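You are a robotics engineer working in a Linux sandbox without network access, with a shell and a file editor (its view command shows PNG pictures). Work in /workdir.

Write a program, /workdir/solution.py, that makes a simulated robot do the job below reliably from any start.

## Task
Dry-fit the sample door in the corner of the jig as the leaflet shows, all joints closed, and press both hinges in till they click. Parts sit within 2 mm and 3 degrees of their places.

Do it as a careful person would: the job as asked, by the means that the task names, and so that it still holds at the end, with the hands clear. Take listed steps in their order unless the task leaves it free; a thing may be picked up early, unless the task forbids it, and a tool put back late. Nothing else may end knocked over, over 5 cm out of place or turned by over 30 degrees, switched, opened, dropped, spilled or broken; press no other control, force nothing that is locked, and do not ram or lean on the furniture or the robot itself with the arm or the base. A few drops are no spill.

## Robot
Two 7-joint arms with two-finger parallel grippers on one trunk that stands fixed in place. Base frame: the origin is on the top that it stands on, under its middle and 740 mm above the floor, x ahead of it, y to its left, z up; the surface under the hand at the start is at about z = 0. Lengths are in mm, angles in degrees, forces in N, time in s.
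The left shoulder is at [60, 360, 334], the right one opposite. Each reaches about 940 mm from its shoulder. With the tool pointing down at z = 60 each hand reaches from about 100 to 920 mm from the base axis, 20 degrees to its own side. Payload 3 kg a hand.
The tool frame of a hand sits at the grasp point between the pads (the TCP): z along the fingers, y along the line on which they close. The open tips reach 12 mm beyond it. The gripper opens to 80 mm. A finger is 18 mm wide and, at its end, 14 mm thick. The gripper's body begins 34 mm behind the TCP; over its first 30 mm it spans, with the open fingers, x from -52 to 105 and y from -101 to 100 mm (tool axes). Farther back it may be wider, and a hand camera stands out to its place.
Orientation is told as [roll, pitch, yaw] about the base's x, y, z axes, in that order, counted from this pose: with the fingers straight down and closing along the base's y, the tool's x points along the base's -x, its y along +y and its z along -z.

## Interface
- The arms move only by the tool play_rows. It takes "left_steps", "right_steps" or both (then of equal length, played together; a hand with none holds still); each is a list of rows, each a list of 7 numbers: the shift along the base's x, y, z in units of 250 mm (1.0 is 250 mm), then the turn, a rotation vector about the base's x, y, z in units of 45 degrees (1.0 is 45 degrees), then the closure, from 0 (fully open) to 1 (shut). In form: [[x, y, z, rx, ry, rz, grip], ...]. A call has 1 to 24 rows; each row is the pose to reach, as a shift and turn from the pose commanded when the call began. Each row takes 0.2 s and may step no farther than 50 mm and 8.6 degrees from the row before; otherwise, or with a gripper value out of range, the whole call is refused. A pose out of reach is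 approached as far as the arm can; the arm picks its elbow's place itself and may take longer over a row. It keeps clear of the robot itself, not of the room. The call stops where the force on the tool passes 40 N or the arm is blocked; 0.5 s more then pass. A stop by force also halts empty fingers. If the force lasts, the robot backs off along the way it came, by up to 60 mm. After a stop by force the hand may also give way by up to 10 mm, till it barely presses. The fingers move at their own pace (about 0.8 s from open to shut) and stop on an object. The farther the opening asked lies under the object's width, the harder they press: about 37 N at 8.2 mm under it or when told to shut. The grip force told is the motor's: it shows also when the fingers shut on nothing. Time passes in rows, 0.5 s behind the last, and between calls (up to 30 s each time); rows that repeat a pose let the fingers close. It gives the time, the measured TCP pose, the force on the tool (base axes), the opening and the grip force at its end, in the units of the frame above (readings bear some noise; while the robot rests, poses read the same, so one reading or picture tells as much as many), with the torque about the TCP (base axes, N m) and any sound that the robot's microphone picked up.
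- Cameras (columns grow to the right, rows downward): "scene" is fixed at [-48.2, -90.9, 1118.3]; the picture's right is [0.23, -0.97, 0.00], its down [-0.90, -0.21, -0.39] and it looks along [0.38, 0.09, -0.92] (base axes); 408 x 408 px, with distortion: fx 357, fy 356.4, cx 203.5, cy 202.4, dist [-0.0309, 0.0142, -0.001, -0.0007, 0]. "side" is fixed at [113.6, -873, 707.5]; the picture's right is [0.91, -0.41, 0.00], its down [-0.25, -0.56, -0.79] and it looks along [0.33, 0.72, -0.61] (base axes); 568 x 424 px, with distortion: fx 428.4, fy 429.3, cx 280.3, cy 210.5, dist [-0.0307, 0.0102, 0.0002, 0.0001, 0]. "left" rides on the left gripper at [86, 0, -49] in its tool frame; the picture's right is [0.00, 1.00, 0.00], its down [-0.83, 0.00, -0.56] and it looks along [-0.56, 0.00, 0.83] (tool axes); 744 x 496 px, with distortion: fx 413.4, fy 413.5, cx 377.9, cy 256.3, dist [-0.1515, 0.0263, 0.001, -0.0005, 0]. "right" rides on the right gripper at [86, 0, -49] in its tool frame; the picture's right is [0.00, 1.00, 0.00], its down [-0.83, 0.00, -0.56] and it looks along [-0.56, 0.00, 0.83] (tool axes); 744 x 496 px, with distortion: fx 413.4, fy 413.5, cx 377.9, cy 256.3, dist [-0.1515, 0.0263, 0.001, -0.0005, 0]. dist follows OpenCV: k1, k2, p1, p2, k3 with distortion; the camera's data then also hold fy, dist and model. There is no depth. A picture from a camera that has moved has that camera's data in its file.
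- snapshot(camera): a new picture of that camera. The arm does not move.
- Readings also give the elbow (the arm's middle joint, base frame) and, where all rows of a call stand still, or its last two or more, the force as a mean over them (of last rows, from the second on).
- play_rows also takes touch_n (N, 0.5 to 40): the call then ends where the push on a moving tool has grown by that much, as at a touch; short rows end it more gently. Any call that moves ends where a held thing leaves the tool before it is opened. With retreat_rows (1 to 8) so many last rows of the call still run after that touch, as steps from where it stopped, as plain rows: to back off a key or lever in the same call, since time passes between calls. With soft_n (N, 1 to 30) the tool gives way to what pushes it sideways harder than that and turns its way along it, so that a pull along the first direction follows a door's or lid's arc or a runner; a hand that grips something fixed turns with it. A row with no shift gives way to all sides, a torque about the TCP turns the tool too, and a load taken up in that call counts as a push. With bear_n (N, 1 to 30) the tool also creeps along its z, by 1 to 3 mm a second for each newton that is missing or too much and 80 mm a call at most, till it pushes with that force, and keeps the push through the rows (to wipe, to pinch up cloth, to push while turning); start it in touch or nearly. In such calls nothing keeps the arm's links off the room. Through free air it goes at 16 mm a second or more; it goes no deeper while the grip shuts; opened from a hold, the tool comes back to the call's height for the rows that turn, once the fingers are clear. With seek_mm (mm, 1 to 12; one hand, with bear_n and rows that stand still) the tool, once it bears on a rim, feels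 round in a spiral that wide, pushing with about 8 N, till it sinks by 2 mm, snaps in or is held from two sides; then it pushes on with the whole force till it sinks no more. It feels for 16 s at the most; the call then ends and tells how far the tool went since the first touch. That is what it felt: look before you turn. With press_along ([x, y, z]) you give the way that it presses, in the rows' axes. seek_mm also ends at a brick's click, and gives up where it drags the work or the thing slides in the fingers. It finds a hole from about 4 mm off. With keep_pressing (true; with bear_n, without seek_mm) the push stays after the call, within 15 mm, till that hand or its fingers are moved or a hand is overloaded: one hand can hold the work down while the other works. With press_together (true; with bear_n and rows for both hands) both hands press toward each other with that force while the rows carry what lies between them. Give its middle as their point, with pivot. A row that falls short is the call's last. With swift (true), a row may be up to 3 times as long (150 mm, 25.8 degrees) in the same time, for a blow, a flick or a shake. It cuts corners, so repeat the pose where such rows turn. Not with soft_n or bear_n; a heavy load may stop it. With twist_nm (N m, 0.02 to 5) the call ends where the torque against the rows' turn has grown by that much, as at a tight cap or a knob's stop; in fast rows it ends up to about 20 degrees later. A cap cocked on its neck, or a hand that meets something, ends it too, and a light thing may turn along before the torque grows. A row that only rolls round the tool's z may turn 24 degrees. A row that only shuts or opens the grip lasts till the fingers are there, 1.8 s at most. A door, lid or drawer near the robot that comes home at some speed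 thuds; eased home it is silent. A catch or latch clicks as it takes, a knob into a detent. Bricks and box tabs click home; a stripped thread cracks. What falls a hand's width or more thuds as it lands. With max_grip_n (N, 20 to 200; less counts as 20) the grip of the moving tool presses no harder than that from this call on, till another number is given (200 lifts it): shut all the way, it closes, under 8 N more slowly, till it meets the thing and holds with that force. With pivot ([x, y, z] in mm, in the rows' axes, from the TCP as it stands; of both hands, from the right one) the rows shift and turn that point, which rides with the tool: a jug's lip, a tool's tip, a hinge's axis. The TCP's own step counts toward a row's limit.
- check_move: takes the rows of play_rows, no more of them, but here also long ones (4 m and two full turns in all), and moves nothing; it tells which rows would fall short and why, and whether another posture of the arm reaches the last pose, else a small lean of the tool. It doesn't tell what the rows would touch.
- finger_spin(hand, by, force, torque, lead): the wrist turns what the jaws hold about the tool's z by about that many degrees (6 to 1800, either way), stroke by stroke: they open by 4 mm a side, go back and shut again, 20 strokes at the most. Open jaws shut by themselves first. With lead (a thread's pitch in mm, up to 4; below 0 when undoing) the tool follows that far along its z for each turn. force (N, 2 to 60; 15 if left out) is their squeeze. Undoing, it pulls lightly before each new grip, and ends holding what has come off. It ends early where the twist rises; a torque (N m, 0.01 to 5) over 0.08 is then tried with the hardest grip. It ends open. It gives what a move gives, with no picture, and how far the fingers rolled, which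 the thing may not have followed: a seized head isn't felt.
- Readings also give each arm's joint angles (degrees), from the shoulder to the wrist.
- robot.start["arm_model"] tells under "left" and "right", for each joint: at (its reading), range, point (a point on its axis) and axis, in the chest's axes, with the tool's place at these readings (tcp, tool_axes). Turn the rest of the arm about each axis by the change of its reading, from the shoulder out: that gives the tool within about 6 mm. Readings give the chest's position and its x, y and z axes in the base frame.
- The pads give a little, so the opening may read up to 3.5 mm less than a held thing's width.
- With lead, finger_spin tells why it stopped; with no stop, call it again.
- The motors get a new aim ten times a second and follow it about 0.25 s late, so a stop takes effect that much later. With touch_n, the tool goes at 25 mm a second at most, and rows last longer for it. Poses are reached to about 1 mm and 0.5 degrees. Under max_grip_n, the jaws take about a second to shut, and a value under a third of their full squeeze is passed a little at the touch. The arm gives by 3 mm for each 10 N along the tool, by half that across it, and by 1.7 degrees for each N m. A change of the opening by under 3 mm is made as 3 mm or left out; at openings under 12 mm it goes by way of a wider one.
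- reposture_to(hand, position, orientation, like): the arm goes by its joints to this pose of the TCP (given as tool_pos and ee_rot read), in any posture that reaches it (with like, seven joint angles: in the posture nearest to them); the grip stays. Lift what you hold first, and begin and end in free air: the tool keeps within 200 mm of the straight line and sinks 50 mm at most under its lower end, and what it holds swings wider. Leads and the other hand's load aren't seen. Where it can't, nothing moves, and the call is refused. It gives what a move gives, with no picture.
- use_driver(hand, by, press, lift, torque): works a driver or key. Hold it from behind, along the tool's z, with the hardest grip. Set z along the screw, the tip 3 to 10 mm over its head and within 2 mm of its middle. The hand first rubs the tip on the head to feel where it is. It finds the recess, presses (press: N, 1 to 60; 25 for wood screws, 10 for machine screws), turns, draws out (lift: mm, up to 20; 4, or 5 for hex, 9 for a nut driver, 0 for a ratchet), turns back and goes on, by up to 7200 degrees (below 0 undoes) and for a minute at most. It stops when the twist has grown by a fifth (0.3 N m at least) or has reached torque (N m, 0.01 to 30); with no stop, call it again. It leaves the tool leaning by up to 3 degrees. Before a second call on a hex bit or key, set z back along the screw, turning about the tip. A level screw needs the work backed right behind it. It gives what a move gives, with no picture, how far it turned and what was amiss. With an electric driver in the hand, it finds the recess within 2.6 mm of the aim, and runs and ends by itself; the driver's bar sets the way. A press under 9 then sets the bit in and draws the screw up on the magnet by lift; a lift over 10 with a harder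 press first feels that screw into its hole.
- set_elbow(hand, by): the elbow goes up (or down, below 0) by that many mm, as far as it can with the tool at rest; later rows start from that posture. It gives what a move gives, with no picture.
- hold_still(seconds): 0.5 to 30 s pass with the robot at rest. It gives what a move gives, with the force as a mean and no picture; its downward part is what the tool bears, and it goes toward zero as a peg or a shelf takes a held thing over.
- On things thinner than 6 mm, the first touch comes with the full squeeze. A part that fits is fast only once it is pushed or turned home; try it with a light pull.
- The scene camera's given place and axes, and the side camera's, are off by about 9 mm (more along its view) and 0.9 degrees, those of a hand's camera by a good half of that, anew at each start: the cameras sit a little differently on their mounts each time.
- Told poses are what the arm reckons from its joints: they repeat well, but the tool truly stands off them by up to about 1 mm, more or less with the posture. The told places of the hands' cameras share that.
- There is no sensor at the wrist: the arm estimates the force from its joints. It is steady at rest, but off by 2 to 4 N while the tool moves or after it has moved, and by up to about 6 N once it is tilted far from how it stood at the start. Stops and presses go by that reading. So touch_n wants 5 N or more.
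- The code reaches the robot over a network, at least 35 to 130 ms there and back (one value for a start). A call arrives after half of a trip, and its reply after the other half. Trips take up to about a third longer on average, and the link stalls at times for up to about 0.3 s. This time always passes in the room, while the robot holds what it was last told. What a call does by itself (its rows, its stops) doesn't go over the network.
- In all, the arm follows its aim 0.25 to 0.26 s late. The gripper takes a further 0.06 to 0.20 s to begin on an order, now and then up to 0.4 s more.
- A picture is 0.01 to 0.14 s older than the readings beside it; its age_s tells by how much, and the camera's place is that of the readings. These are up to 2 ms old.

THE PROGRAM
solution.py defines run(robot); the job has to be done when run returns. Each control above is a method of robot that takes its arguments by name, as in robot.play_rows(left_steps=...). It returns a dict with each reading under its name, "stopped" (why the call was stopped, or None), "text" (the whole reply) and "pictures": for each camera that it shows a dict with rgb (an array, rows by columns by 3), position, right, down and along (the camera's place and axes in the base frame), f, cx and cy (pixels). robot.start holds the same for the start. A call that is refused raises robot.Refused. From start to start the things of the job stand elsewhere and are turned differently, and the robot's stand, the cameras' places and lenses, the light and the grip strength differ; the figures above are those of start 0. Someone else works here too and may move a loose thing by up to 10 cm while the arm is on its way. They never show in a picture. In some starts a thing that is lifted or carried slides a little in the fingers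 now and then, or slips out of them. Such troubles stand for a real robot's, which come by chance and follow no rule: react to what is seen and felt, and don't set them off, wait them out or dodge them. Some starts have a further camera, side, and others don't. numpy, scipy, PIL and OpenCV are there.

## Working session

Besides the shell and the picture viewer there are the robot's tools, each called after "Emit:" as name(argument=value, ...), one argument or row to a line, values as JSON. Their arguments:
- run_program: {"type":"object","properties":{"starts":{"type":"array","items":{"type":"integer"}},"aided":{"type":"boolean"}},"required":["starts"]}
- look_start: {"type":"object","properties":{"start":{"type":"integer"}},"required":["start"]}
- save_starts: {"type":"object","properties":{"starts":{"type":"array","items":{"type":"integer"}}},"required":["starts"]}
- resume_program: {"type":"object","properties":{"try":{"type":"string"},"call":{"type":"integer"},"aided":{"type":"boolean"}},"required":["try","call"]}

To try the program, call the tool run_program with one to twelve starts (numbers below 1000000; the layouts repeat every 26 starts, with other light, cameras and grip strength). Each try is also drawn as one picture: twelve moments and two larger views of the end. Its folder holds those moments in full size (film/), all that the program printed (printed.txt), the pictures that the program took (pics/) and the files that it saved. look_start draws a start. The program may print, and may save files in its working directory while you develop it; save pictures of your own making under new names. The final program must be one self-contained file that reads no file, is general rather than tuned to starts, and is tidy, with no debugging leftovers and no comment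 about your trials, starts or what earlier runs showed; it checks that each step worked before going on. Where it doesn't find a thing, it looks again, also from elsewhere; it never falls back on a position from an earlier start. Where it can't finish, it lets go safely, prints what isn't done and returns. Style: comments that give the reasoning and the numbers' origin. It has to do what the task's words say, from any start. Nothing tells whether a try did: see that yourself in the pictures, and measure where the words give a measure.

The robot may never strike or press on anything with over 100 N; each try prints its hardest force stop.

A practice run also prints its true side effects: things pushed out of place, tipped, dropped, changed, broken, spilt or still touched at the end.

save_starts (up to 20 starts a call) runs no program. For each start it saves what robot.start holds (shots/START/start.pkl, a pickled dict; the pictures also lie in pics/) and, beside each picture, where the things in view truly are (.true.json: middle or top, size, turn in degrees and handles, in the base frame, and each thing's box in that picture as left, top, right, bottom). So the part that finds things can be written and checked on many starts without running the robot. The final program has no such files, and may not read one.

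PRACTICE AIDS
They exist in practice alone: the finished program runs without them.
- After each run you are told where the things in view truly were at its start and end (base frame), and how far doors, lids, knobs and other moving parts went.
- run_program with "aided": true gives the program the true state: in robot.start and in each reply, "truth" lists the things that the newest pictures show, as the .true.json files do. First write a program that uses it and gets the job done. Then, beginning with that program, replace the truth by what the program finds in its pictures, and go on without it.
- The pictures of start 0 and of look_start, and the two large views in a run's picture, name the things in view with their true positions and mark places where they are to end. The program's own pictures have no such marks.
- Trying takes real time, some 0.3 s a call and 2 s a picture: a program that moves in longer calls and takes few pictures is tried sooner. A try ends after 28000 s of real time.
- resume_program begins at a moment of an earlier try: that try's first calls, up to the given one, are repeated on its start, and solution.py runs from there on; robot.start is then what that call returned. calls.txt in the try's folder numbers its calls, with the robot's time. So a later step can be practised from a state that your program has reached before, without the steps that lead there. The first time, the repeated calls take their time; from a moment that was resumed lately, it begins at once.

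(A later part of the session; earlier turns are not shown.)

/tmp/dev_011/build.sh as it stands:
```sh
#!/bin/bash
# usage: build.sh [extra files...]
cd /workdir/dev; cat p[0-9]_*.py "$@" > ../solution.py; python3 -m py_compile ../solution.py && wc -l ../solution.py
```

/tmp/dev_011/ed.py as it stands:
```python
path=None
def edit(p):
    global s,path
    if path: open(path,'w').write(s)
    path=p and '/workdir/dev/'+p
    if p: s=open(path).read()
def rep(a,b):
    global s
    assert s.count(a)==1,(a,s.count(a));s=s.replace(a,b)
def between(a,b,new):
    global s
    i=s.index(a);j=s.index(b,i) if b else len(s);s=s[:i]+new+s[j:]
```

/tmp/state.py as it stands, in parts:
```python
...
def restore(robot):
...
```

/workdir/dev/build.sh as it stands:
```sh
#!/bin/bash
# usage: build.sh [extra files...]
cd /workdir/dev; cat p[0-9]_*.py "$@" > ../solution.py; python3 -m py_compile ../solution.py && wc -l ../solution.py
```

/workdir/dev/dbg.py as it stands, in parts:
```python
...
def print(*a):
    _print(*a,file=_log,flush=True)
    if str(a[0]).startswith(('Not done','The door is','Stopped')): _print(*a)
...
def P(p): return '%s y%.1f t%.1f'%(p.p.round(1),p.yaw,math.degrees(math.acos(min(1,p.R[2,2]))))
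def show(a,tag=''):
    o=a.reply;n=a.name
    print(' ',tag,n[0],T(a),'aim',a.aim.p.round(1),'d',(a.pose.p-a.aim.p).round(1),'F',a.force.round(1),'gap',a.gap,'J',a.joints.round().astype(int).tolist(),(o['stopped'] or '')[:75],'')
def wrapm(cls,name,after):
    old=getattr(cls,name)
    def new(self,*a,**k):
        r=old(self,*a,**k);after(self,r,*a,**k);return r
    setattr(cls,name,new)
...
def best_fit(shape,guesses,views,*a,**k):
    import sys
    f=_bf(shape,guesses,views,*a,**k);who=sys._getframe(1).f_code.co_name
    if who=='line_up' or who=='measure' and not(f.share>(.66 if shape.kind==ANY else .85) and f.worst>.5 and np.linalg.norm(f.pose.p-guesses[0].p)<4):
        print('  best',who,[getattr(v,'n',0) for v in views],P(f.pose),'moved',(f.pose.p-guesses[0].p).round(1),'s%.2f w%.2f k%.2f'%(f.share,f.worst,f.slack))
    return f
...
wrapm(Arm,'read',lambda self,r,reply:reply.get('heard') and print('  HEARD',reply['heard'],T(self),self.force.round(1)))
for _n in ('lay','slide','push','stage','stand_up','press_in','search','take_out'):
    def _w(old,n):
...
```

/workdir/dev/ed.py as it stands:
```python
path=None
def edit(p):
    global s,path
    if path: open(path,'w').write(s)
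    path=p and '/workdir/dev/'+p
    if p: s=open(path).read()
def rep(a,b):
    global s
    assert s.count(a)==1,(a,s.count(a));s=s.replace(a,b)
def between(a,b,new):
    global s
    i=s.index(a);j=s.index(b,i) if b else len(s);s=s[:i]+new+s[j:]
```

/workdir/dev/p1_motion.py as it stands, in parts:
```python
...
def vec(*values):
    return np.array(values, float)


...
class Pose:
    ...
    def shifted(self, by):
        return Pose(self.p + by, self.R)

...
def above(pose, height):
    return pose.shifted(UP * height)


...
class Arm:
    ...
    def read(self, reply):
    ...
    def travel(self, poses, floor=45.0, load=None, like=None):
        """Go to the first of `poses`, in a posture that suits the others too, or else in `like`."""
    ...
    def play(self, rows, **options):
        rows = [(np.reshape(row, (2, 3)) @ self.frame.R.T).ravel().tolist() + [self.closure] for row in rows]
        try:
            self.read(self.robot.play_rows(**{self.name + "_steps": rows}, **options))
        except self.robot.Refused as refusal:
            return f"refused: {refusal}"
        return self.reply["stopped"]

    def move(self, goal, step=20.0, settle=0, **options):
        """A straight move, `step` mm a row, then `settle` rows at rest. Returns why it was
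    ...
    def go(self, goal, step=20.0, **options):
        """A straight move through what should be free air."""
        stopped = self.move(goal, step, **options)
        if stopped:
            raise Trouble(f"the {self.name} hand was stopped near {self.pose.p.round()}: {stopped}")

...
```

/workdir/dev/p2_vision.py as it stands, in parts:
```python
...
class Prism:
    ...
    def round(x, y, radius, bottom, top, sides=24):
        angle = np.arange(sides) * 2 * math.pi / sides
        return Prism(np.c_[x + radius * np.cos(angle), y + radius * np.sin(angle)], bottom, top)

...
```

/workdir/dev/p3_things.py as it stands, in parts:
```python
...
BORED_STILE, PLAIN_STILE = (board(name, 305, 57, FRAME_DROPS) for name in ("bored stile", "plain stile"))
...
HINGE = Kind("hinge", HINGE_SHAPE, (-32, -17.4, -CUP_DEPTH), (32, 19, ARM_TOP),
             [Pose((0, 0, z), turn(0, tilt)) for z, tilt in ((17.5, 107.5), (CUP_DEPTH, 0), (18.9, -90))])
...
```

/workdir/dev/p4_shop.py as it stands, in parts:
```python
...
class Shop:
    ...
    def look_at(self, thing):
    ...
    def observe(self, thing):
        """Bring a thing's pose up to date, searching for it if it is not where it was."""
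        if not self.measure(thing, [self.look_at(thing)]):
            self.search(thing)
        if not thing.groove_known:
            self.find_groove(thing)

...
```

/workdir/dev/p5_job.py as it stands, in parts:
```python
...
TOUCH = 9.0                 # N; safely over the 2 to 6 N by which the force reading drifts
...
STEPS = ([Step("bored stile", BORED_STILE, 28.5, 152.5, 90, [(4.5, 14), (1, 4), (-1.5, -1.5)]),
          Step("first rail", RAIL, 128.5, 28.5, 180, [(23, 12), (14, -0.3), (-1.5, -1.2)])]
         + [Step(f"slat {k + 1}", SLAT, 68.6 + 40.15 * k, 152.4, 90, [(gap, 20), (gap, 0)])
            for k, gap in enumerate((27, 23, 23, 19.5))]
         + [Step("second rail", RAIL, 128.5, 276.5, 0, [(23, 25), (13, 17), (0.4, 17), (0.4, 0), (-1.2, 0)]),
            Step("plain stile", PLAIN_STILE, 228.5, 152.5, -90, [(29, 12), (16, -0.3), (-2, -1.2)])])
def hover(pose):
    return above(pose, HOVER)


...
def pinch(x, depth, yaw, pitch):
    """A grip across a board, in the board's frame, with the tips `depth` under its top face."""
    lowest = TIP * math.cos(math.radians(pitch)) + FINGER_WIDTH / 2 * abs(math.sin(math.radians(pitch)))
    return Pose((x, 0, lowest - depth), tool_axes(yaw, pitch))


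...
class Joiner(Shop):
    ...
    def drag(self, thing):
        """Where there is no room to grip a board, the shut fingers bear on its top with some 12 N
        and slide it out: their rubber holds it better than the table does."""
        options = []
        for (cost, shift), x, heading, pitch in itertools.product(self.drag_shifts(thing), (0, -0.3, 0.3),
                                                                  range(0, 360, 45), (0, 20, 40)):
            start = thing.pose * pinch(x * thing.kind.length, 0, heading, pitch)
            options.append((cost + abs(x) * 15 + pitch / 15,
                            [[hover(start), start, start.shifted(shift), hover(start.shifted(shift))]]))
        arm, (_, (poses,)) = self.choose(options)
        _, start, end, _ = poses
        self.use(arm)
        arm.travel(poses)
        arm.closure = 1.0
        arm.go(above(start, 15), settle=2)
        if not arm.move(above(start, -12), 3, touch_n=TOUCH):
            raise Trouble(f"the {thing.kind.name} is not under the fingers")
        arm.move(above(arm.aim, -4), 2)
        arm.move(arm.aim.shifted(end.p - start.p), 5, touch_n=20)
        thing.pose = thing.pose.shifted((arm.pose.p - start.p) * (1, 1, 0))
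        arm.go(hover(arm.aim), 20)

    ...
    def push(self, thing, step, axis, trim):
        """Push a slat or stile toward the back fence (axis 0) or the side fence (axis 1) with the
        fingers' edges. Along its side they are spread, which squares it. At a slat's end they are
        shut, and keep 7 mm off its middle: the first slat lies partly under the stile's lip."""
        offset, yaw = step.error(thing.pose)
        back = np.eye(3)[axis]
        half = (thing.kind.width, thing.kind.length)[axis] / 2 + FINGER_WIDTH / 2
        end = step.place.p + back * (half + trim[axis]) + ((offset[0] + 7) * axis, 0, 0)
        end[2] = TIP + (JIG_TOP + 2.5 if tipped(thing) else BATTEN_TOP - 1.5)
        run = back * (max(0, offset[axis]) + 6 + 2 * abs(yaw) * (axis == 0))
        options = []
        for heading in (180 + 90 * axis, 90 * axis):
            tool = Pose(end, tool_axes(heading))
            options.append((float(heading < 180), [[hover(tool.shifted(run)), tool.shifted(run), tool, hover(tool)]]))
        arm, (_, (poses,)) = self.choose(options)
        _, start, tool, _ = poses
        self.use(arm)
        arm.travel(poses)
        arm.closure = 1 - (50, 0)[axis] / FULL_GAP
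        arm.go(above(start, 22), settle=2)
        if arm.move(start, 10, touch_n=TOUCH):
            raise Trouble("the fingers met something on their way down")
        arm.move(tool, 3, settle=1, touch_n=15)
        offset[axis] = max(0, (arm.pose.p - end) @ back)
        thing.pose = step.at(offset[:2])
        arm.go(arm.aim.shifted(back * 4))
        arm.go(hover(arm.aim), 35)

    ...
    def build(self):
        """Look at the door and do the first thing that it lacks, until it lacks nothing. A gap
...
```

```bash
cd /workdir; sed -i 's/ + 6 + 2 \* abs(yaw) \* (axis == 0))/ + 6 + 0.8 * abs(yaw))/' dev/p5_job.py; sed -i "s/'search','take_out')/'search','take_out','drag')/" dev/dbg.py; cat >> dev/dbg.py <<'E'
wrapm(Joiner,'drag_shifts',lambda self,r,t:print('  shifts',[(round(c,1),s[:2].round().tolist()) for c,s in r]))
wrapm(Joiner,'drag',lambda self,r,t:show(self.busy,'dragged to '+P(t.pose)))
E
cat > /tmp/m4.py <<'E'
class Done(Exception): pass
def run(robot):
    j=restore(robot);j.get_ready=lambda:None
    k=STEPS[len(j.boards)].kind if len(j.boards)<8 else HINGE
    j.target=min((t for t in j.loose if t.kind is k),key=lambda t:np.linalg.norm(t.pose.p[:2]-NEAR_TO))
    old=j.fit_next;n=len(j.fitted)
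    def fn():
        if len(j.fitted)>=n+MORE: raise Done
        old()
    j.fit_next=fn
    try: j.build()
    except (Done,Trouble): pass
E
python3 dev/mkres.py 22_112 25 > /tmp/state.py; echo "NEAR_TO=(116,-62);MORE=1" >> /tmp/state.py; dev/build.sh dbg.py /tmp/state.py /tmp/m4.py; sed -n 98,104p runs/022_start112/calls.txt
```

```text
2063 ../solution.py
98 146.3 s reposture_to
99 146.4 s snapshot
100 150.7 s reposture_to
101 152.3 s play_rows
102 152.4 s snapshot
103 153.8 s play_rows
104 155.3 s play_rows
```

Emit:
resume_program(
  try="022_start112",
  call=102,
)

```text
start 112: the program ran to its end; ended at 228 s after 54 calls; force stops 0; side effects: none; picture: runs/024_start112/film.png
truly, at the start (base frame, mm): bored stile middle [370.0, 356.0, 10.0], turned 3.0 degrees; door rail middle [227.0, 545.0, 10.0], turned -175.0 degrees; door rail middle [454.0, 522.0, 10.0], turned 0.0 degrees; plain stile middle [377.0, 438.0, 10.0], turned 0.0 degrees; beaded slat middle [216.0, -297.0, 15.0], turned -63.0 degrees; beaded slat middle [279.0, -267.0, 15.0], turned -64.0 degrees; beaded slat middle [341.0, -233.0, 15.0], turned -63.0 degrees; beaded slat middle [404.0, -204.0, 15.0], turned -64.0 degrees; cup hinge middle [670.0, -181.0, 9.0], turned -119.0 degrees; cup hinge middle [619.0, -309.0, 9.0], turned 41.0 degrees; palm sander switch middle [899.0, -317.0, 223.0], turned to -0.0 degrees (shut 0.0, open 50.0); moisture meter power button middle [895.0, 30.0, 191.0], slid to -0.0 (shut 0.0, open 3.0); battery pack middle [930.0, -280.0, 297.0], turned -130.0 degrees; palm sander middle [957.0, -247.0, 221.0], turned -130.0 degrees; leaflet middle [654.0, 103.0, 133.0], turned -90.0 degrees; sander pad middle [930.0, -280.0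, 166.0], turned to -0.0 degrees (shut 0.0, open 360.0)
truly, at the end (base frame, mm): bored stile middle [472.0, 107.0, 22.0], turned -90.0 degrees; door rail middle [227.0, 545.0, 10.0], turned -175.0 degrees; door rail middle [454.0, 522.0, 10.0], turned 0.0 degrees; plain stile middle [377.0, 438.0, 10.0], turned 0.0 degrees; beaded slat middle [216.0, -297.0, 15.0], turned -63.0 degrees; beaded slat middle [279.0, -267.0, 15.0], turned -64.0 degrees; beaded slat middle [341.0, -233.0, 15.0], turned -63.0 degrees; beaded slat middle [404.0, -204.0, 15.0], turned -64.0 degrees; cup hinge middle [670.0, -181.0, 9.0], turned -119.0 degrees; cup hinge middle [619.0, -309.0, 9.0], turned 41.0 degrees; leaflet middle [654.0, 103.0, 133.0], turned -90.0 degrees; leg mount middle [387.0, -552.0, 28.0], turned 0.0 degrees; leg mount middle [273.0, -552.0, 28.0], turned 0.0 degrees; leg mount middle [387.0, -472.0, 28.0], turned 0.0 degrees; leg mount middle [273.0, -472.0, 28.0], turned 0.0 degrees; drilled board middle [330.0, -512.0, 10.0], turned -90.0 degrees
truly, parts that move: palm sander switch turns from 0 (shut) to 50 (open) degrees: -0 at the start, -0 to -0 on the way, -0 at the end; moisture meter power button slides from 0 (shut) to 3 (open) mm: -0 at the start, -0 to -0 on the way, -0 at the end; sander pad turns from 0 (shut) to 360 (open) degrees: -0 at the start, -0 to -0 on the way, -0 at the end; laser measure read button slides from 0 (shut) to 3 (open) mm: -0 at the start, -0 to -0 on the way, -0 at the end; line laser switch turns from 0 (shut) to 50 (open) degrees: -0 at the start, -0 to -0 on the way, -0 at the end
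```

```bash
cd /workdir; cut -c1-220 runs/024_start112/log.txt
```

```text
t154 bored stile offset [87.69, -213.82, -12.0] yaw 88.48  t0.0
 > lay
  TROUBLE no arm reaches there
 > drag
  shifts [(np.float64(0.6), [15.0, -26.0]), (np.float64(0.6), [26.0, -15.0]), (np.float64(1.7), [52.0, -30.0]), (np.float64(10.6), [30.0, 0.0]), (np.float64(11.2), [30.0, -52.0]), (np.float64(12.2), [60.0, 0.0])]
  move l t161 aim [116.2 -61.3  34.2] d [-0.3  0.2  0. ] F [-3.5  0.   4. ] gap 0.0 J [1, 23, 5, 139, 1, 57, 3] stopped in row 7 (left hand): the force on the tool changed by as much as w 
  move l t162 aim [116.2 -61.3  30.2] d [-0.5  0.2  4. ] F [ 0.7  0.2 19.8] gap 0.0 J [1, 24, 5, 139, 1, 57, 3]  
  dragged to [139.  -75.5  19. ] y178.5 t0.0 l t165 aim [142.2 -76.3 105.2] d [ 0.3 -0.1  0.2] F [-2.8 -0.4  1.8] gap 0.0 J [0, 9, 4, 146, 1, 65, 2]  
  TROUBLE the bored stile had to be dragged out first
  best measure [2] [139.1 -67.   19. ] y178.6 t0.0 moved [0.1 8.5 0. ] s0.81 w0.00 k63.25
  fit measure [2] [139.1 -67.   19.6] y178.6 t0.4 moved [ 0.  -0.   0.6] s0.81 w0.00 k63.25 
 > search
t174 bored stile offset [97.46, -219.44, -12.0] yaw 88.58  t0.0
 > lay
t206 bored stile offset [4.17, 13.32, 0.0] yaw -0.11  t0.0
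 > slide [0. 0.]
t226 bored stile offset [0.71, 0.15, 0.0] yaw 0.07  t0.0
  fit locate [9] [ 28.9 152.5  31. ] y90.1 t0.0 moved [0.4 0.  0. ] s1.00 w1.00 k0.80 
t227 REVIEW (0.4 0.0 0.1)
```

```bash
cd /workdir; cat > /tmp/m5.py <<'E'
def run(robot):
    j=restore(robot);t=[t for t in j.loose if t.kind is BORED_STILE][0];j.target=t
    j.observe(t);arm=j.busy
    for k,(heading,pitch,deep,step,touch,bear) in enumerate([(0,0,2,5,None,None),(0,0,0,5,None,8),(0,25,2,5,None,None),(90,0,2,5,None,None),(0,0,0,5,None,20),(0,0,2,2,None,None),(0,0,2,15,None,None)]):
        p0=t.pose.p.copy()
        start=t.pose*pinch(0,0,heading,pitch);shift=vec(40*(-1)**(k+1),-2,0)
        arm.travel([hover(start),start,start.shifted(shift)]);arm.closure=1.0
        arm.go(above(start,15),settle=2);arm.move(above(start,-12),3,touch_n=TOUCH)
        if deep: arm.move(above(arm.aim,-deep),2)
        show(arm,'pressed')
        o=dict(bear_n=bear) if bear else {}
        if bear: arm.play([np.zeros(6)]*4,**o);show(arm,'bear')
        arm.move(arm.aim.shifted(shift/2),step,**o);show(arm,'half')
        arm.move(arm.aim.shifted(shift/2),step,**o);show(arm,'end');print(arm.reply['left_moment'])
        t.pose=t.pose.shifted(shift*.7);arm.aim=arm.pose if bear else arm.aim
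        arm.go(hover(arm.aim),20)
        v=j.look_at(t);f=best_fit(t.kind.shape,[t.pose.shifted(shift*s) for s in (-.7,-.5,-.3,-.1,.1,.3)],[v]);t.pose=f.pose
        print('RESULT',(heading,pitch,deep,step,bear),(t.pose.p-p0).round(1),t.pose.yaw,f.share)
E
dev/build.sh dbg.py /tmp/state.py /tmp/m5.py
```

```text
2069 ../solution.py
```

Emit:
resume_program(
  try="022_start112",
  call=102,
)

```text
start 112: the program ran to its end; ended at 311 s after 99 calls; force stops 0; side effects: none; picture: runs/025_start112/film.png
truly, at the start (base frame, mm): bored stile middle [370.0, 356.0, 10.0], turned 3.0 degrees; door rail middle [227.0, 545.0, 10.0], turned -175.0 degrees; door rail middle [454.0, 522.0, 10.0], turned 0.0 degrees; plain stile middle [377.0, 438.0, 10.0], turned 0.0 degrees; beaded slat middle [216.0, -297.0, 15.0], turned -63.0 degrees; beaded slat middle [279.0, -267.0, 15.0], turned -64.0 degrees; beaded slat middle [341.0, -233.0, 15.0], turned -63.0 degrees; beaded slat middle [404.0, -204.0, 15.0], turned -64.0 degrees; cup hinge middle [670.0, -181.0, 9.0], turned -119.0 degrees; cup hinge middle [619.0, -309.0, 9.0], turned 41.0 degrees; palm sander switch middle [899.0, -317.0, 223.0], turned to -0.0 degrees (shut 0.0, open 50.0); moisture meter power button middle [895.0, 30.0, 191.0], slid to -0.0 (shut 0.0, open 3.0); battery pack middle [930.0, -280.0, 297.0], turned -130.0 degrees; palm sander middle [957.0, -247.0, 221.0], turned -130.0 degrees; leaflet middle [654.0, 103.0, 133.0], turned -90.0 degrees; sander pad middle [930.0, -280.0, 166.0], turned to -0.0 degrees (shut 0.0, open 360.0)
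truly, at the end (base frame, mm): bored stile middle [417.0, 329.0, 10.0], turned -2.0 degrees; door rail middle [227.0, 545.0, 10.0], turned -175.0 degrees; door rail middle [454.0, 522.0, 10.0], turned 0.0 degrees; plain stile middle [377.0, 438.0, 10.0], turned 0.0 degrees; beaded slat middle [216.0, -297.0, 15.0], turned -63.0 degrees; beaded slat middle [279.0, -267.0, 15.0], turned -64.0 degrees; beaded slat middle [341.0, -233.0, 15.0], turned -63.0 degrees; beaded slat middle [404.0, -204.0, 15.0], turned -64.0 degrees; cup hinge middle [670.0, -181.0, 9.0], turned -119.0 degrees; cup hinge middle [619.0, -309.0, 9.0], turned 41.0 degrees; leaflet middle [660.0, 102.0, 133.0], turned -92.0 degrees; leg mount middle [387.0, -552.0, 28.0], turned 0.0 degrees; leg mount middle [273.0, -552.0, 28.0], turned 0.0 degrees; leg mount middle [387.0, -472.0, 28.0], turned 0.0 degrees; leg mount middle [273.0, -472.0, 28.0], turned 0.0 degrees; drilled board middle [330.0, -512.0, 10.0], turned -90.0 degrees
truly, parts that move: palm sander switch turns from 0 (shut) to 50 (open) degrees: -0 at the start, -0 to -0 on the way, -0 at the end; moisture meter power button slides from 0 (shut) to 3 (open) mm: -0 at the start, -0 to -0 on the way, -0 at the end; sander pad turns from 0 (shut) to 360 (open) degrees: -0 at the start, -0 to -0 on the way, -0 at the end; line laser switch turns from 0 (shut) to 50 (open) degrees: -0 at the start, -0 to -0 on the way, -0 at the end
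```

```bash
cd /workdir; cut -c1-150 runs/025_start112/log.txt | grep -v "^  move"
```

```text
t154 bored stile offset [88.0, -213.7, -12.0] yaw 88.53  t0.0
  pressed l t166 aim [116.5 -61.2  29.5] d [-0.5  0.2  1.9] F [-2.3 -1.4  6.8] gap 0.0 J [19, 28, -18, 136, -154, -19, -204]  
  half l t167 aim [ 96.5 -62.2  29.5] d [0.4 0.3 1.9] F [ 0.3 -0.3  7.9] gap 0.0 J [19, 30, -19, 132, -154, -21, -203]  
  end l t169 aim [ 76.5 -63.2  29.5] d [-0.2  0.2  1.7] F [2.5 0.8 6.8] gap 0.0 J [20, 32, -19, 128, -154, -24, -203]  
[0.19, -0.28, -0.09]
RESULT (0, 0, 2, 5, None) [-24.8  -0.7   0. ] 178.52398593387858 1.0
  pressed l t188 aim [ 91.6 -61.9  31.4] d [-0.6 -0.4  0. ] F [-0.8 -0.1  3. ] gap 0.0 J [-81, 51, 66, 153, -90, 45, 62] stopped in row 7 (left hand):
  bear l t189 aim [ 91.6 -61.9  31.4] d [-0.5 -0.5 -0.1] F [-0.3 -0.8  6. ] gap 0.0 J [-81, 51, 66, 153, -90, 45, 62]  
  half l t191 aim [111.6 -62.9  31.4] d [-0.7  0.4 -0.2] F [-5.2  0.2  8.3] gap 0.0 J [-83, 49, 67, 156, -91, 44, 64]  
  end l t192 aim [131.6 -63.9  31.4] d [-0.3  0.2 -0.2] F [-4.   0.2  7. ] gap 0.0 J [-85, 48, 67, 159, -93, 43, 65]  
[0.33, 0.04, -0.02]
RESULT (0, 0, 0, 5, 8) [19.3 -0.6  0. ] 178.4660082149166 1.0
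  pressed l t205 aim [110.9 -62.6  32.1] d [-0.1  0.3  2. ] F [ 0.3 -0.2 10.2] gap 0.0 J [4, 17, 2, 150, 2, 38, 2]  
  half l t207 aim [ 90.9 -63.6  32.1] d [-0.2  0.   1.8] F [3.7 3.2 9.3] gap 0.0 J [4, 19, 1, 146, 2, 40, 2]  
  end l t209 aim [ 70.9 -64.6  32.1] d [-0.1 -0.1  2. ] F [1.6 0.9 9.9] gap 0.0 J [4, 20, 1, 142, 2, 42, 2]  
[0.13, -0.05, -0.02]
RESULT (0, 25, 2, 5, None) [-6.7 -1.5  0. ] 178.52931669111277 1.0
  pressed l t222 aim [104.2 -64.   29.3] d [0.3 0.2 2. ] F [-0.5  1.4  7.2] gap 0.0 J [-12, 30, 26, 136, 144, -21, -47]  
  half l t223 aim [124.2 -65.   29.3] d [-0.5 -0.   2.1] F [-2.2 -0.3  7.3] gap 0.0 J [-10, 27, 25, 139, 144, -19, -45]  
  end l t225 aim [144.2 -66.   29.3] d [-0.3  0.1  2. ] F [-2.8  2.4  6.3] gap 0.0 J [-8, 25, 23, 143, 144, -16, -43]  
[0.43, -0.01, -0.22]
RESULT (90, 0, 2, 5, None) [35.6 -0.4  0. ] 178.7761009742619 1.0
  OTHER POSTURE l [-1, 1, 21, 151, 61, 14, -93] [15, 1, 5, 151, 62, 14, -93]
  pressed l t247 aim [139.8 -64.5  31.6] d [-0.6  0.2  0. ] F [-0.9 -0.4  1.7] gap 0.0 J [-11, 26, 27, 143, 139, -18, -128] stopped in row 8 (left han
  bear l t248 aim [139.8 -64.5  31.6] d [-0.5  0.2 -0.1] F [ 0.7 -0.3 20.5] gap 0.0 J [-11, 26, 27, 143, 139, -18, -127]  
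  half l t250 aim [119.8 -65.5  31.6] d [ 1.9 -0.1 -0.2] F [ 7.5 -0.4 20.3] gap 0.0 J [-13, 28, 29, 140, 138, -20, -128]  
  end l t252 aim [ 99.8 -66.5  31.6] d [ 2.   0.1 -0.5] F [ 7.1  0.1 20. ] gap 0.0 J [-16, 31, 30, 136, 138, -22, -130]  
[0.01, 0.1, 0.08]
RESULT (0, 0, 0, 5, 20) [-27.7  -2.2   0. ] 178.71978056718143 1.0
  pressed l t274 aim [112.1 -66.7  29.3] d [0.1 0.1 1.9] F [-0.3 -0.8  8.2] gap 0.0 J [20, 28, -21, 136, -149, -20, -210]  
  half l t276 aim [132.1 -67.7  29.3] d [-0.5  0.4  2. ] F [-4.7 -0.7  9. ] gap 0.0 J [19, 26, -20, 140, -150, -17, -210]  
  end l t279 aim [152.1 -68.7  29.3] d [-0.6  0.3  2.2] F [-4.7  0.7  9.7] gap 0.0 J [17, 24, -18, 144, -151, -15, -210]  
[0.36, 0.18, -0.07]
RESULT (0, 0, 2, 2, None) [ 9.8 -0.4  0. ] 178.7050948474718 1.0
  pressed l t300 aim [121.9 -67.1  29.2] d [-0.  -0.1  2. ] F [ 1.1 -0.5  9.7] gap 0.0 J [19, 27, -20, 138, -149, -18, -209]  
  half l t301 aim [101.9 -68.1  29.2] d [0.7 0.3 2.3] F [ 0.3 -1.6  8.7] gap 0.0 J [20, 29, -21, 134, -150, -21, -208]  
  end l t302 aim [ 81.9 -69.1  29.2] d [0.4 0.9 2. ] F [1.6 0.5 7.3] gap 0.0 J [20, 32, -22, 130, -150, -23, -208]  
[0.38, -0.07, 0.08]
RESULT (0, 0, 2, 15, None) [-38.3  -1.7   0. ] 178.54172776150446 1.0
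```

```bash
cd /workdir; python3 - <<'E'
s=open('/tmp/m5.py').read()
i=s.index('enumerate([')+11;j=s.index(']):',i)
s=s[:i]+'(0,0,4,20,None,None),(0,25,4,20,None,None),(0,40,4,20,None,None),(90,20,4,20,None,None),(45,0,4,30,None,None),(0,25,2,30,None,None)'+s[j:]
s=s.replace('(-1)**(k+1)','(-1)**k').replace("        arm.move(arm.aim.shifted(shift/2),step,**o);show(arm,'half')\n","").replace('shift/2','shift')
open('/tmp/m5.py','w').write(s)
E
dev/build.sh dbg.py /tmp/state.py /tmp/m5.py
```

```text
2068 ../solution.py
```

Emit:
resume_program(
  try="022_start112",
  call=102,
)

```text
start 112: the program ran to its end; ended at 262 s after 72 calls; force stops 1, the hardest at 40 N; side effects: none; picture: runs/026_start112/film.png
truly, at the start (base frame, mm): bored stile middle [370.0, 356.0, 10.0], turned 3.0 degrees; door rail middle [227.0, 545.0, 10.0], turned -175.0 degrees; door rail middle [454.0, 522.0, 10.0], turned 0.0 degrees; plain stile middle [377.0, 438.0, 10.0], turned 0.0 degrees; beaded slat middle [216.0, -297.0, 15.0], turned -63.0 degrees; beaded slat middle [279.0, -267.0, 15.0], turned -64.0 degrees; beaded slat middle [341.0, -233.0, 15.0], turned -63.0 degrees; beaded slat middle [404.0, -204.0, 15.0], turned -64.0 degrees; cup hinge middle [670.0, -181.0, 9.0], turned -119.0 degrees; cup hinge middle [619.0, -309.0, 9.0], turned 41.0 degrees; palm sander switch middle [899.0, -317.0, 223.0], turned to -0.0 degrees (shut 0.0, open 50.0); moisture meter power button middle [895.0, 30.0, 191.0], slid to -0.0 (shut 0.0, open 3.0); battery pack middle [930.0, -280.0, 297.0], turned -130.0 degrees; palm sander middle [957.0, -247.0, 221.0], turned -130.0 degrees; leaflet middle [654.0, 103.0, 133.0], turned -90.0 degrees; sander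 pad middle [930.0, -280.0, 166.0], turned to -0.0 degrees (shut 0.0, open 360.0)
truly, at the end (base frame, mm): bored stile middle [383.0, 331.0, 10.0], turned -1.0 degrees; door rail middle [227.0, 545.0, 10.0], turned -175.0 degrees; door rail middle [454.0, 522.0, 10.0], turned 0.0 degrees; plain stile middle [377.0, 438.0, 10.0], turned 0.0 degrees; beaded slat middle [216.0, -297.0, 15.0], turned -63.0 degrees; beaded slat middle [279.0, -267.0, 15.0], turned -64.0 degrees; beaded slat middle [341.0, -233.0, 15.0], turned -63.0 degrees; beaded slat middle [404.0, -204.0, 15.0], turned -64.0 degrees; cup hinge middle [670.0, -181.0, 9.0], turned -119.0 degrees; cup hinge middle [619.0, -309.0, 9.0], turned 41.0 degrees; leaflet middle [654.0, 103.0, 133.0], turned -90.0 degrees; leg mount middle [387.0, -552.0, 28.0], turned 0.0 degrees; leg mount middle [273.0, -552.0, 28.0], turned 0.0 degrees; leg mount middle [387.0, -472.0, 28.0], turned 0.0 degrees; leg mount middle [273.0, -472.0, 28.0], turned 0.0 degrees; drilled board middle [330.0, -512.0, 10.0], turned -90.0 degrees
truly, parts that move: palm sander switch turns from 0 (shut) to 50 (open) degrees: -0 at the start, -0 to -0 on the way, -0 at the end; moisture meter power button slides from 0 (shut) to 3 (open) mm: -0 at the start, -0 to -0 on the way, -0 at the end; sander pad turns from 0 (shut) to 360 (open) degrees: -0 at the start, -0 to -0 on the way, -0 at the end; line laser switch turns from 0 (shut) to 50 (open) degrees: -0 at the start, -0 to -0 on the way, -0 at the end
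```

```bash
cd /workdir; cut -c1-150 runs/026_start112/log.txt | grep -v "^  move"
```

```text
t154 bored stile offset [88.0, -213.7, -12.0] yaw 88.53  t0.0
  pressed l t167 aim [116.5 -61.2  27.4] d [0.2 0.  4. ] F [-0.5  1.2 14.1] gap 0.0 J [-12, 28, 28, 139, 140, -20, -130]  
  end l t168 aim [156.5 -63.2  27.4] d [-1.6  0.4  4. ] F [-4.4  0.8 15.5] gap 0.0 J [-7, 24, 25, 146, 139, -15, -126]  
[0.13, 0.32, 0.05]
RESULT (0, 0, 4, 20, None) [37.4 -2.   0. ] 178.68848125743452 1.0
   TEXT stopped in row 7 (left hand): the force on the tool passed its limit at 40 N (the readings are from after the stop); the commanded pose is now
  pressed l t187 aim [153.9 -62.9  29.8] d [-0.1  0.   4. ] F [ 0.6 -2.3 18.3] gap 0.0 J [100, -54, -111, 152, -63, 63, 49]  
  end l t188 aim [113.9 -64.9  29.8] d [0.6 0.5 4.1] F [ 4.4 -0.8 14. ] gap 0.0 J [105, -55, -112, 145, -61, 65, 46]  
[0.17, -0.29, -0.05]
RESULT (0, 25, 4, 20, None) [-37.1  -1.6   0. ] 178.79010168323506 1.0
  pressed l t200 aim [116.8 -64.8  30.4] d [-0.3 -0.2  3.8] F [ 2.4  0.4 16.6] gap 0.0 J [0, 23, 5, 140, 1, 57, 3]  
  end l t202 aim [156.8 -66.8  30.4] d [-3.3  0.3  3.6] F [-9.3  1.7 14.7] gap 0.0 J [0, 20, 5, 147, 1, 53, 3]  
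[0.31, 0.18, -0.18]
RESULT (0, 40, 4, 20, None) [34.5 -1.5  0. ] 178.77952990393058 1.0
  pressed l t215 aim [151.3 -66.3  29.8] d [-0.3  0.3  3.9] F [-0.2 -0.7 13.3] gap 0.0 J [-34, 30, 17, 143, -145, -18, -144]  
  end l t216 aim [111.3 -68.3  29.8] d [ 0.8 -0.   3.8] F [ 4.8 -0.3 14.5] gap 0.0 J [-27, 32, 12, 136, -146, -23, -140]  
[0.27, -0.23, -0.01]
RESULT (90, 20, 4, 20, None) [-36.6  -1.9   0. ] 178.71295265033348 1.0
  pressed l t236 aim [114.7 -68.2  27.4] d [-0.  -0.1  4. ] F [-0.4  1.  15.3] gap 0.0 J [-13, 29, 27, 138, 140, -20, -87]  
  end l t237 aim [154.7 -70.2  27.4] d [-2.1  0.4  3.9] F [-5.5 -1.6 13.7] gap 0.0 J [-9, 24, 25, 146, 140, -15, -83]  
[0.05, 0.1, 0.06]
RESULT (45, 0, 4, 30, None) [37.2 -1.4  0. ] 178.74359291496398 1.0
  pressed l t256 aim [151.9 -69.6  31.9] d [-0.1 -0.   2. ] F [-0.2 -0.7 10.2] gap 0.0 J [99, -54, -111, 151, -64, 64, 48]  
  end l t256 aim [111.9 -71.6  31.9] d [0.2 0.3 2. ] F [ 2.6 -3.  18.4] gap 0.0 J [104, -56, -112, 145, -62, 66, 46]  
[0.14, 0.03, 0.02]
RESULT (0, 25, 2, 30, None) [-35.   -1.3   0. ] 178.70154207990893 1.0
```

```bash
cd /workdir; cat > /tmp/e1.py <<'E'
exec(open('/workdir/dev/ed.py').read())
edit('p5_job.py')
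rep('''        """Where there is no room to grip a board, the shut fingers bear on its top with some 12 N
        and slide it out: their rubber holds it better than the table does."""''','''        """Where there is no room to grip a board, the shut fingers bear on its top with some 15 N
        and slide it out. The stroke is brisk: on a slow one they creep over the paint."""''')
rep('''        if not arm.move(above(start, -12), 3, touch_n=TOUCH):''','''        if not arm.move(above(start, -12), 1.5, touch_n=TOUCH):''')
rep('''        arm.move(arm.aim.shifted(end.p - start.p), 5, touch_n=20)
        thing.pose = thing.pose.shifted((arm.pose.p - start.p) * (1, 1, 0))
''','''        arm.move(arm.aim.shifted(end.p - start.p), 20)
        thing.pose = thing.pose.shifted((arm.pose.p - start.p) * (1, 1, 0))
''')
edit(None)
E
python3 /tmp/e1.py; grep -n "thud\|left the tool" runs/022_start119/log.txt | cut -c1-150;  grep -n "second rail offset" runs/022_start119/log.txt | head -4; grep snapshot runs/022_start119/calls.txt | awk '{print NR-1, $0}' | sed -n 53,64p
```

```text
63:  TROUBLE the left arm was stopped: stopped (left hand): the held thing left the tool; the commanded pose is now the measured one
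59:t540 second rail offset [157.23, -576.01, -12.0] yaw -175.43  t0.0
73:t587 second rail offset [130.65, -442.47, -12.0] yaw 88.91  t0.0
78:t596 second rail offset [130.71, -442.44, -12.0] yaw 88.91  t0.0
84:t606 second rail offset [130.74, -441.74, -12.0] yaw 89.03  t0.0
52 342 531.1 s snapshot
53 345 535.7 s snapshot
54 347 537.8 s snapshot
55 349 540.2 s snapshot
56 355 553.6 s snapshot
57 368 580.8 s snapshot
58 370 582.6 s snapshot
59 372 585.1 s snapshot
60 374 587.5 s snapshot
61 377 591.4 s snapshot
62 379 593.8 s snapshot
63 381 596.2 s snapshot
```

```bash
cd /workdir; python3 dev/mkres.py 22_119 61 > /tmp/state.py; echo "NEAR_TO=(259,-166);MORE=1" >> /tmp/state.py; dev/build.sh dbg.py /tmp/state.py /tmp/m4.py
```

```text
2063 ../solution.py
```

Emit:
resume_program(
  try="022_start119",
  call=377,
)

```text
start 119: the program ran to its end; ended at 892 s after 196 calls; force stops 0; side effects: none; picture: runs/027_start119/film.png
truly, at the start (base frame, mm): bored stile middle [285.0, 297.0, 10.0], turned 6.0 degrees; door rail middle [163.0, 508.0, 10.0], turned 5.0 degrees; door rail middle [403.0, 485.0, 10.0], turned 0.0 degrees; plain stile middle [372.0, 395.0, 10.0], turned -2.0 degrees; beaded slat middle [203.0, -269.0, 15.0], turned -105.0 degrees; beaded slat middle [270.0, -290.0, 15.0], turned -106.0 degrees; beaded slat middle [338.0, -307.0, 15.0], turned -105.0 degrees; beaded slat middle [405.0, -328.0, 15.0], turned -106.0 degrees; cup hinge middle [531.0, -369.0, 9.0], turned -107.0 degrees; cup hinge middle [527.0, -258.0, 9.0], turned -58.0 degrees; leaflet middle [594.0, 53.0, 133.0], turned -90.0 degrees; line laser switch middle [865.0, 90.0, 273.0], turned to -0.0 degrees (shut 0.0, open 50.0); line laser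 middle [870.0, 85.0, 211.0], turned -90.0 degrees; moisture meter power button middle [845.0, -20.0, 191.0], slid to -0.0 (shut 0.0, open 3.0); moisture meter middle [876.0, -20.0, 174.0], turned 0.0 degrees; palm sander switch middle [849.0, -367.0, 223.0], turned to -0.0 degrees (shut 0.0, open 50.0)
truly, at the end (base frame, mm): bored stile middle [422.0, 57.0, 22.0], turned -90.0 degrees; door rail middle [190.0, 375.0, 10.0], turned -91.0 degrees; door rail middle [322.0, 181.0, 22.0], turned 0.0 degrees; plain stile middle [372.0, 395.0, 10.0], turned -2.0 degrees; beaded slat middle [262.0, 56.0, 21.0], turned 90.0 degrees; beaded slat middle [302.0, 57.0, 21.0], turned 90.0 degrees; beaded slat middle [343.0, 57.0, 21.0], turned -90.0 degrees; beaded slat middle [383.0, 58.0, 21.0], turned -90.0 degrees; cup hinge middle [531.0, -369.0, 9.0], turned -107.0 degrees; cup hinge middle [527.0, -258.0, 9.0], turned -58.0 degrees; leaflet middle [594.0, 53.0, 133.0], turned -90.0 degrees; leg mount middle [337.0, -602.0, 28.0], turned 0.0 degrees; leg mount middle [337.0, -522.0, 28.0], turned 0.0 degrees; leg mount middle [223.0, -602.0, 28.0], turned 0.0 degrees; leg mount middle [223.0, -522.0, 28.0], turned 0.0 degrees; drilled board middle [280.0, -562.0, 10.0], turned -90.0 degrees
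truly, parts that move: line laser switch turns from 0 (shut) to 50 (open) degrees: -0 at the start, -0 to -0 on the way, -0 at the end; moisture meter power button slides from 0 (shut) to 3 (open) mm: -0 at the start, -0 to -0 on the way, -0 at the end; palm sander switch turns from 0 (shut) to 50 (open) degrees: -0 at the start, -0 to -0 on the way, -0 at the end; sander pad turns from 0 (shut) to 360 (open) degrees: -0 at the start, -0 to -0 on the way, -0 at the end; laser measure read button slides from 0 (shut) to 3 (open) mm: -0 at the start, -0 to -0 on the way, -0 at the end
```

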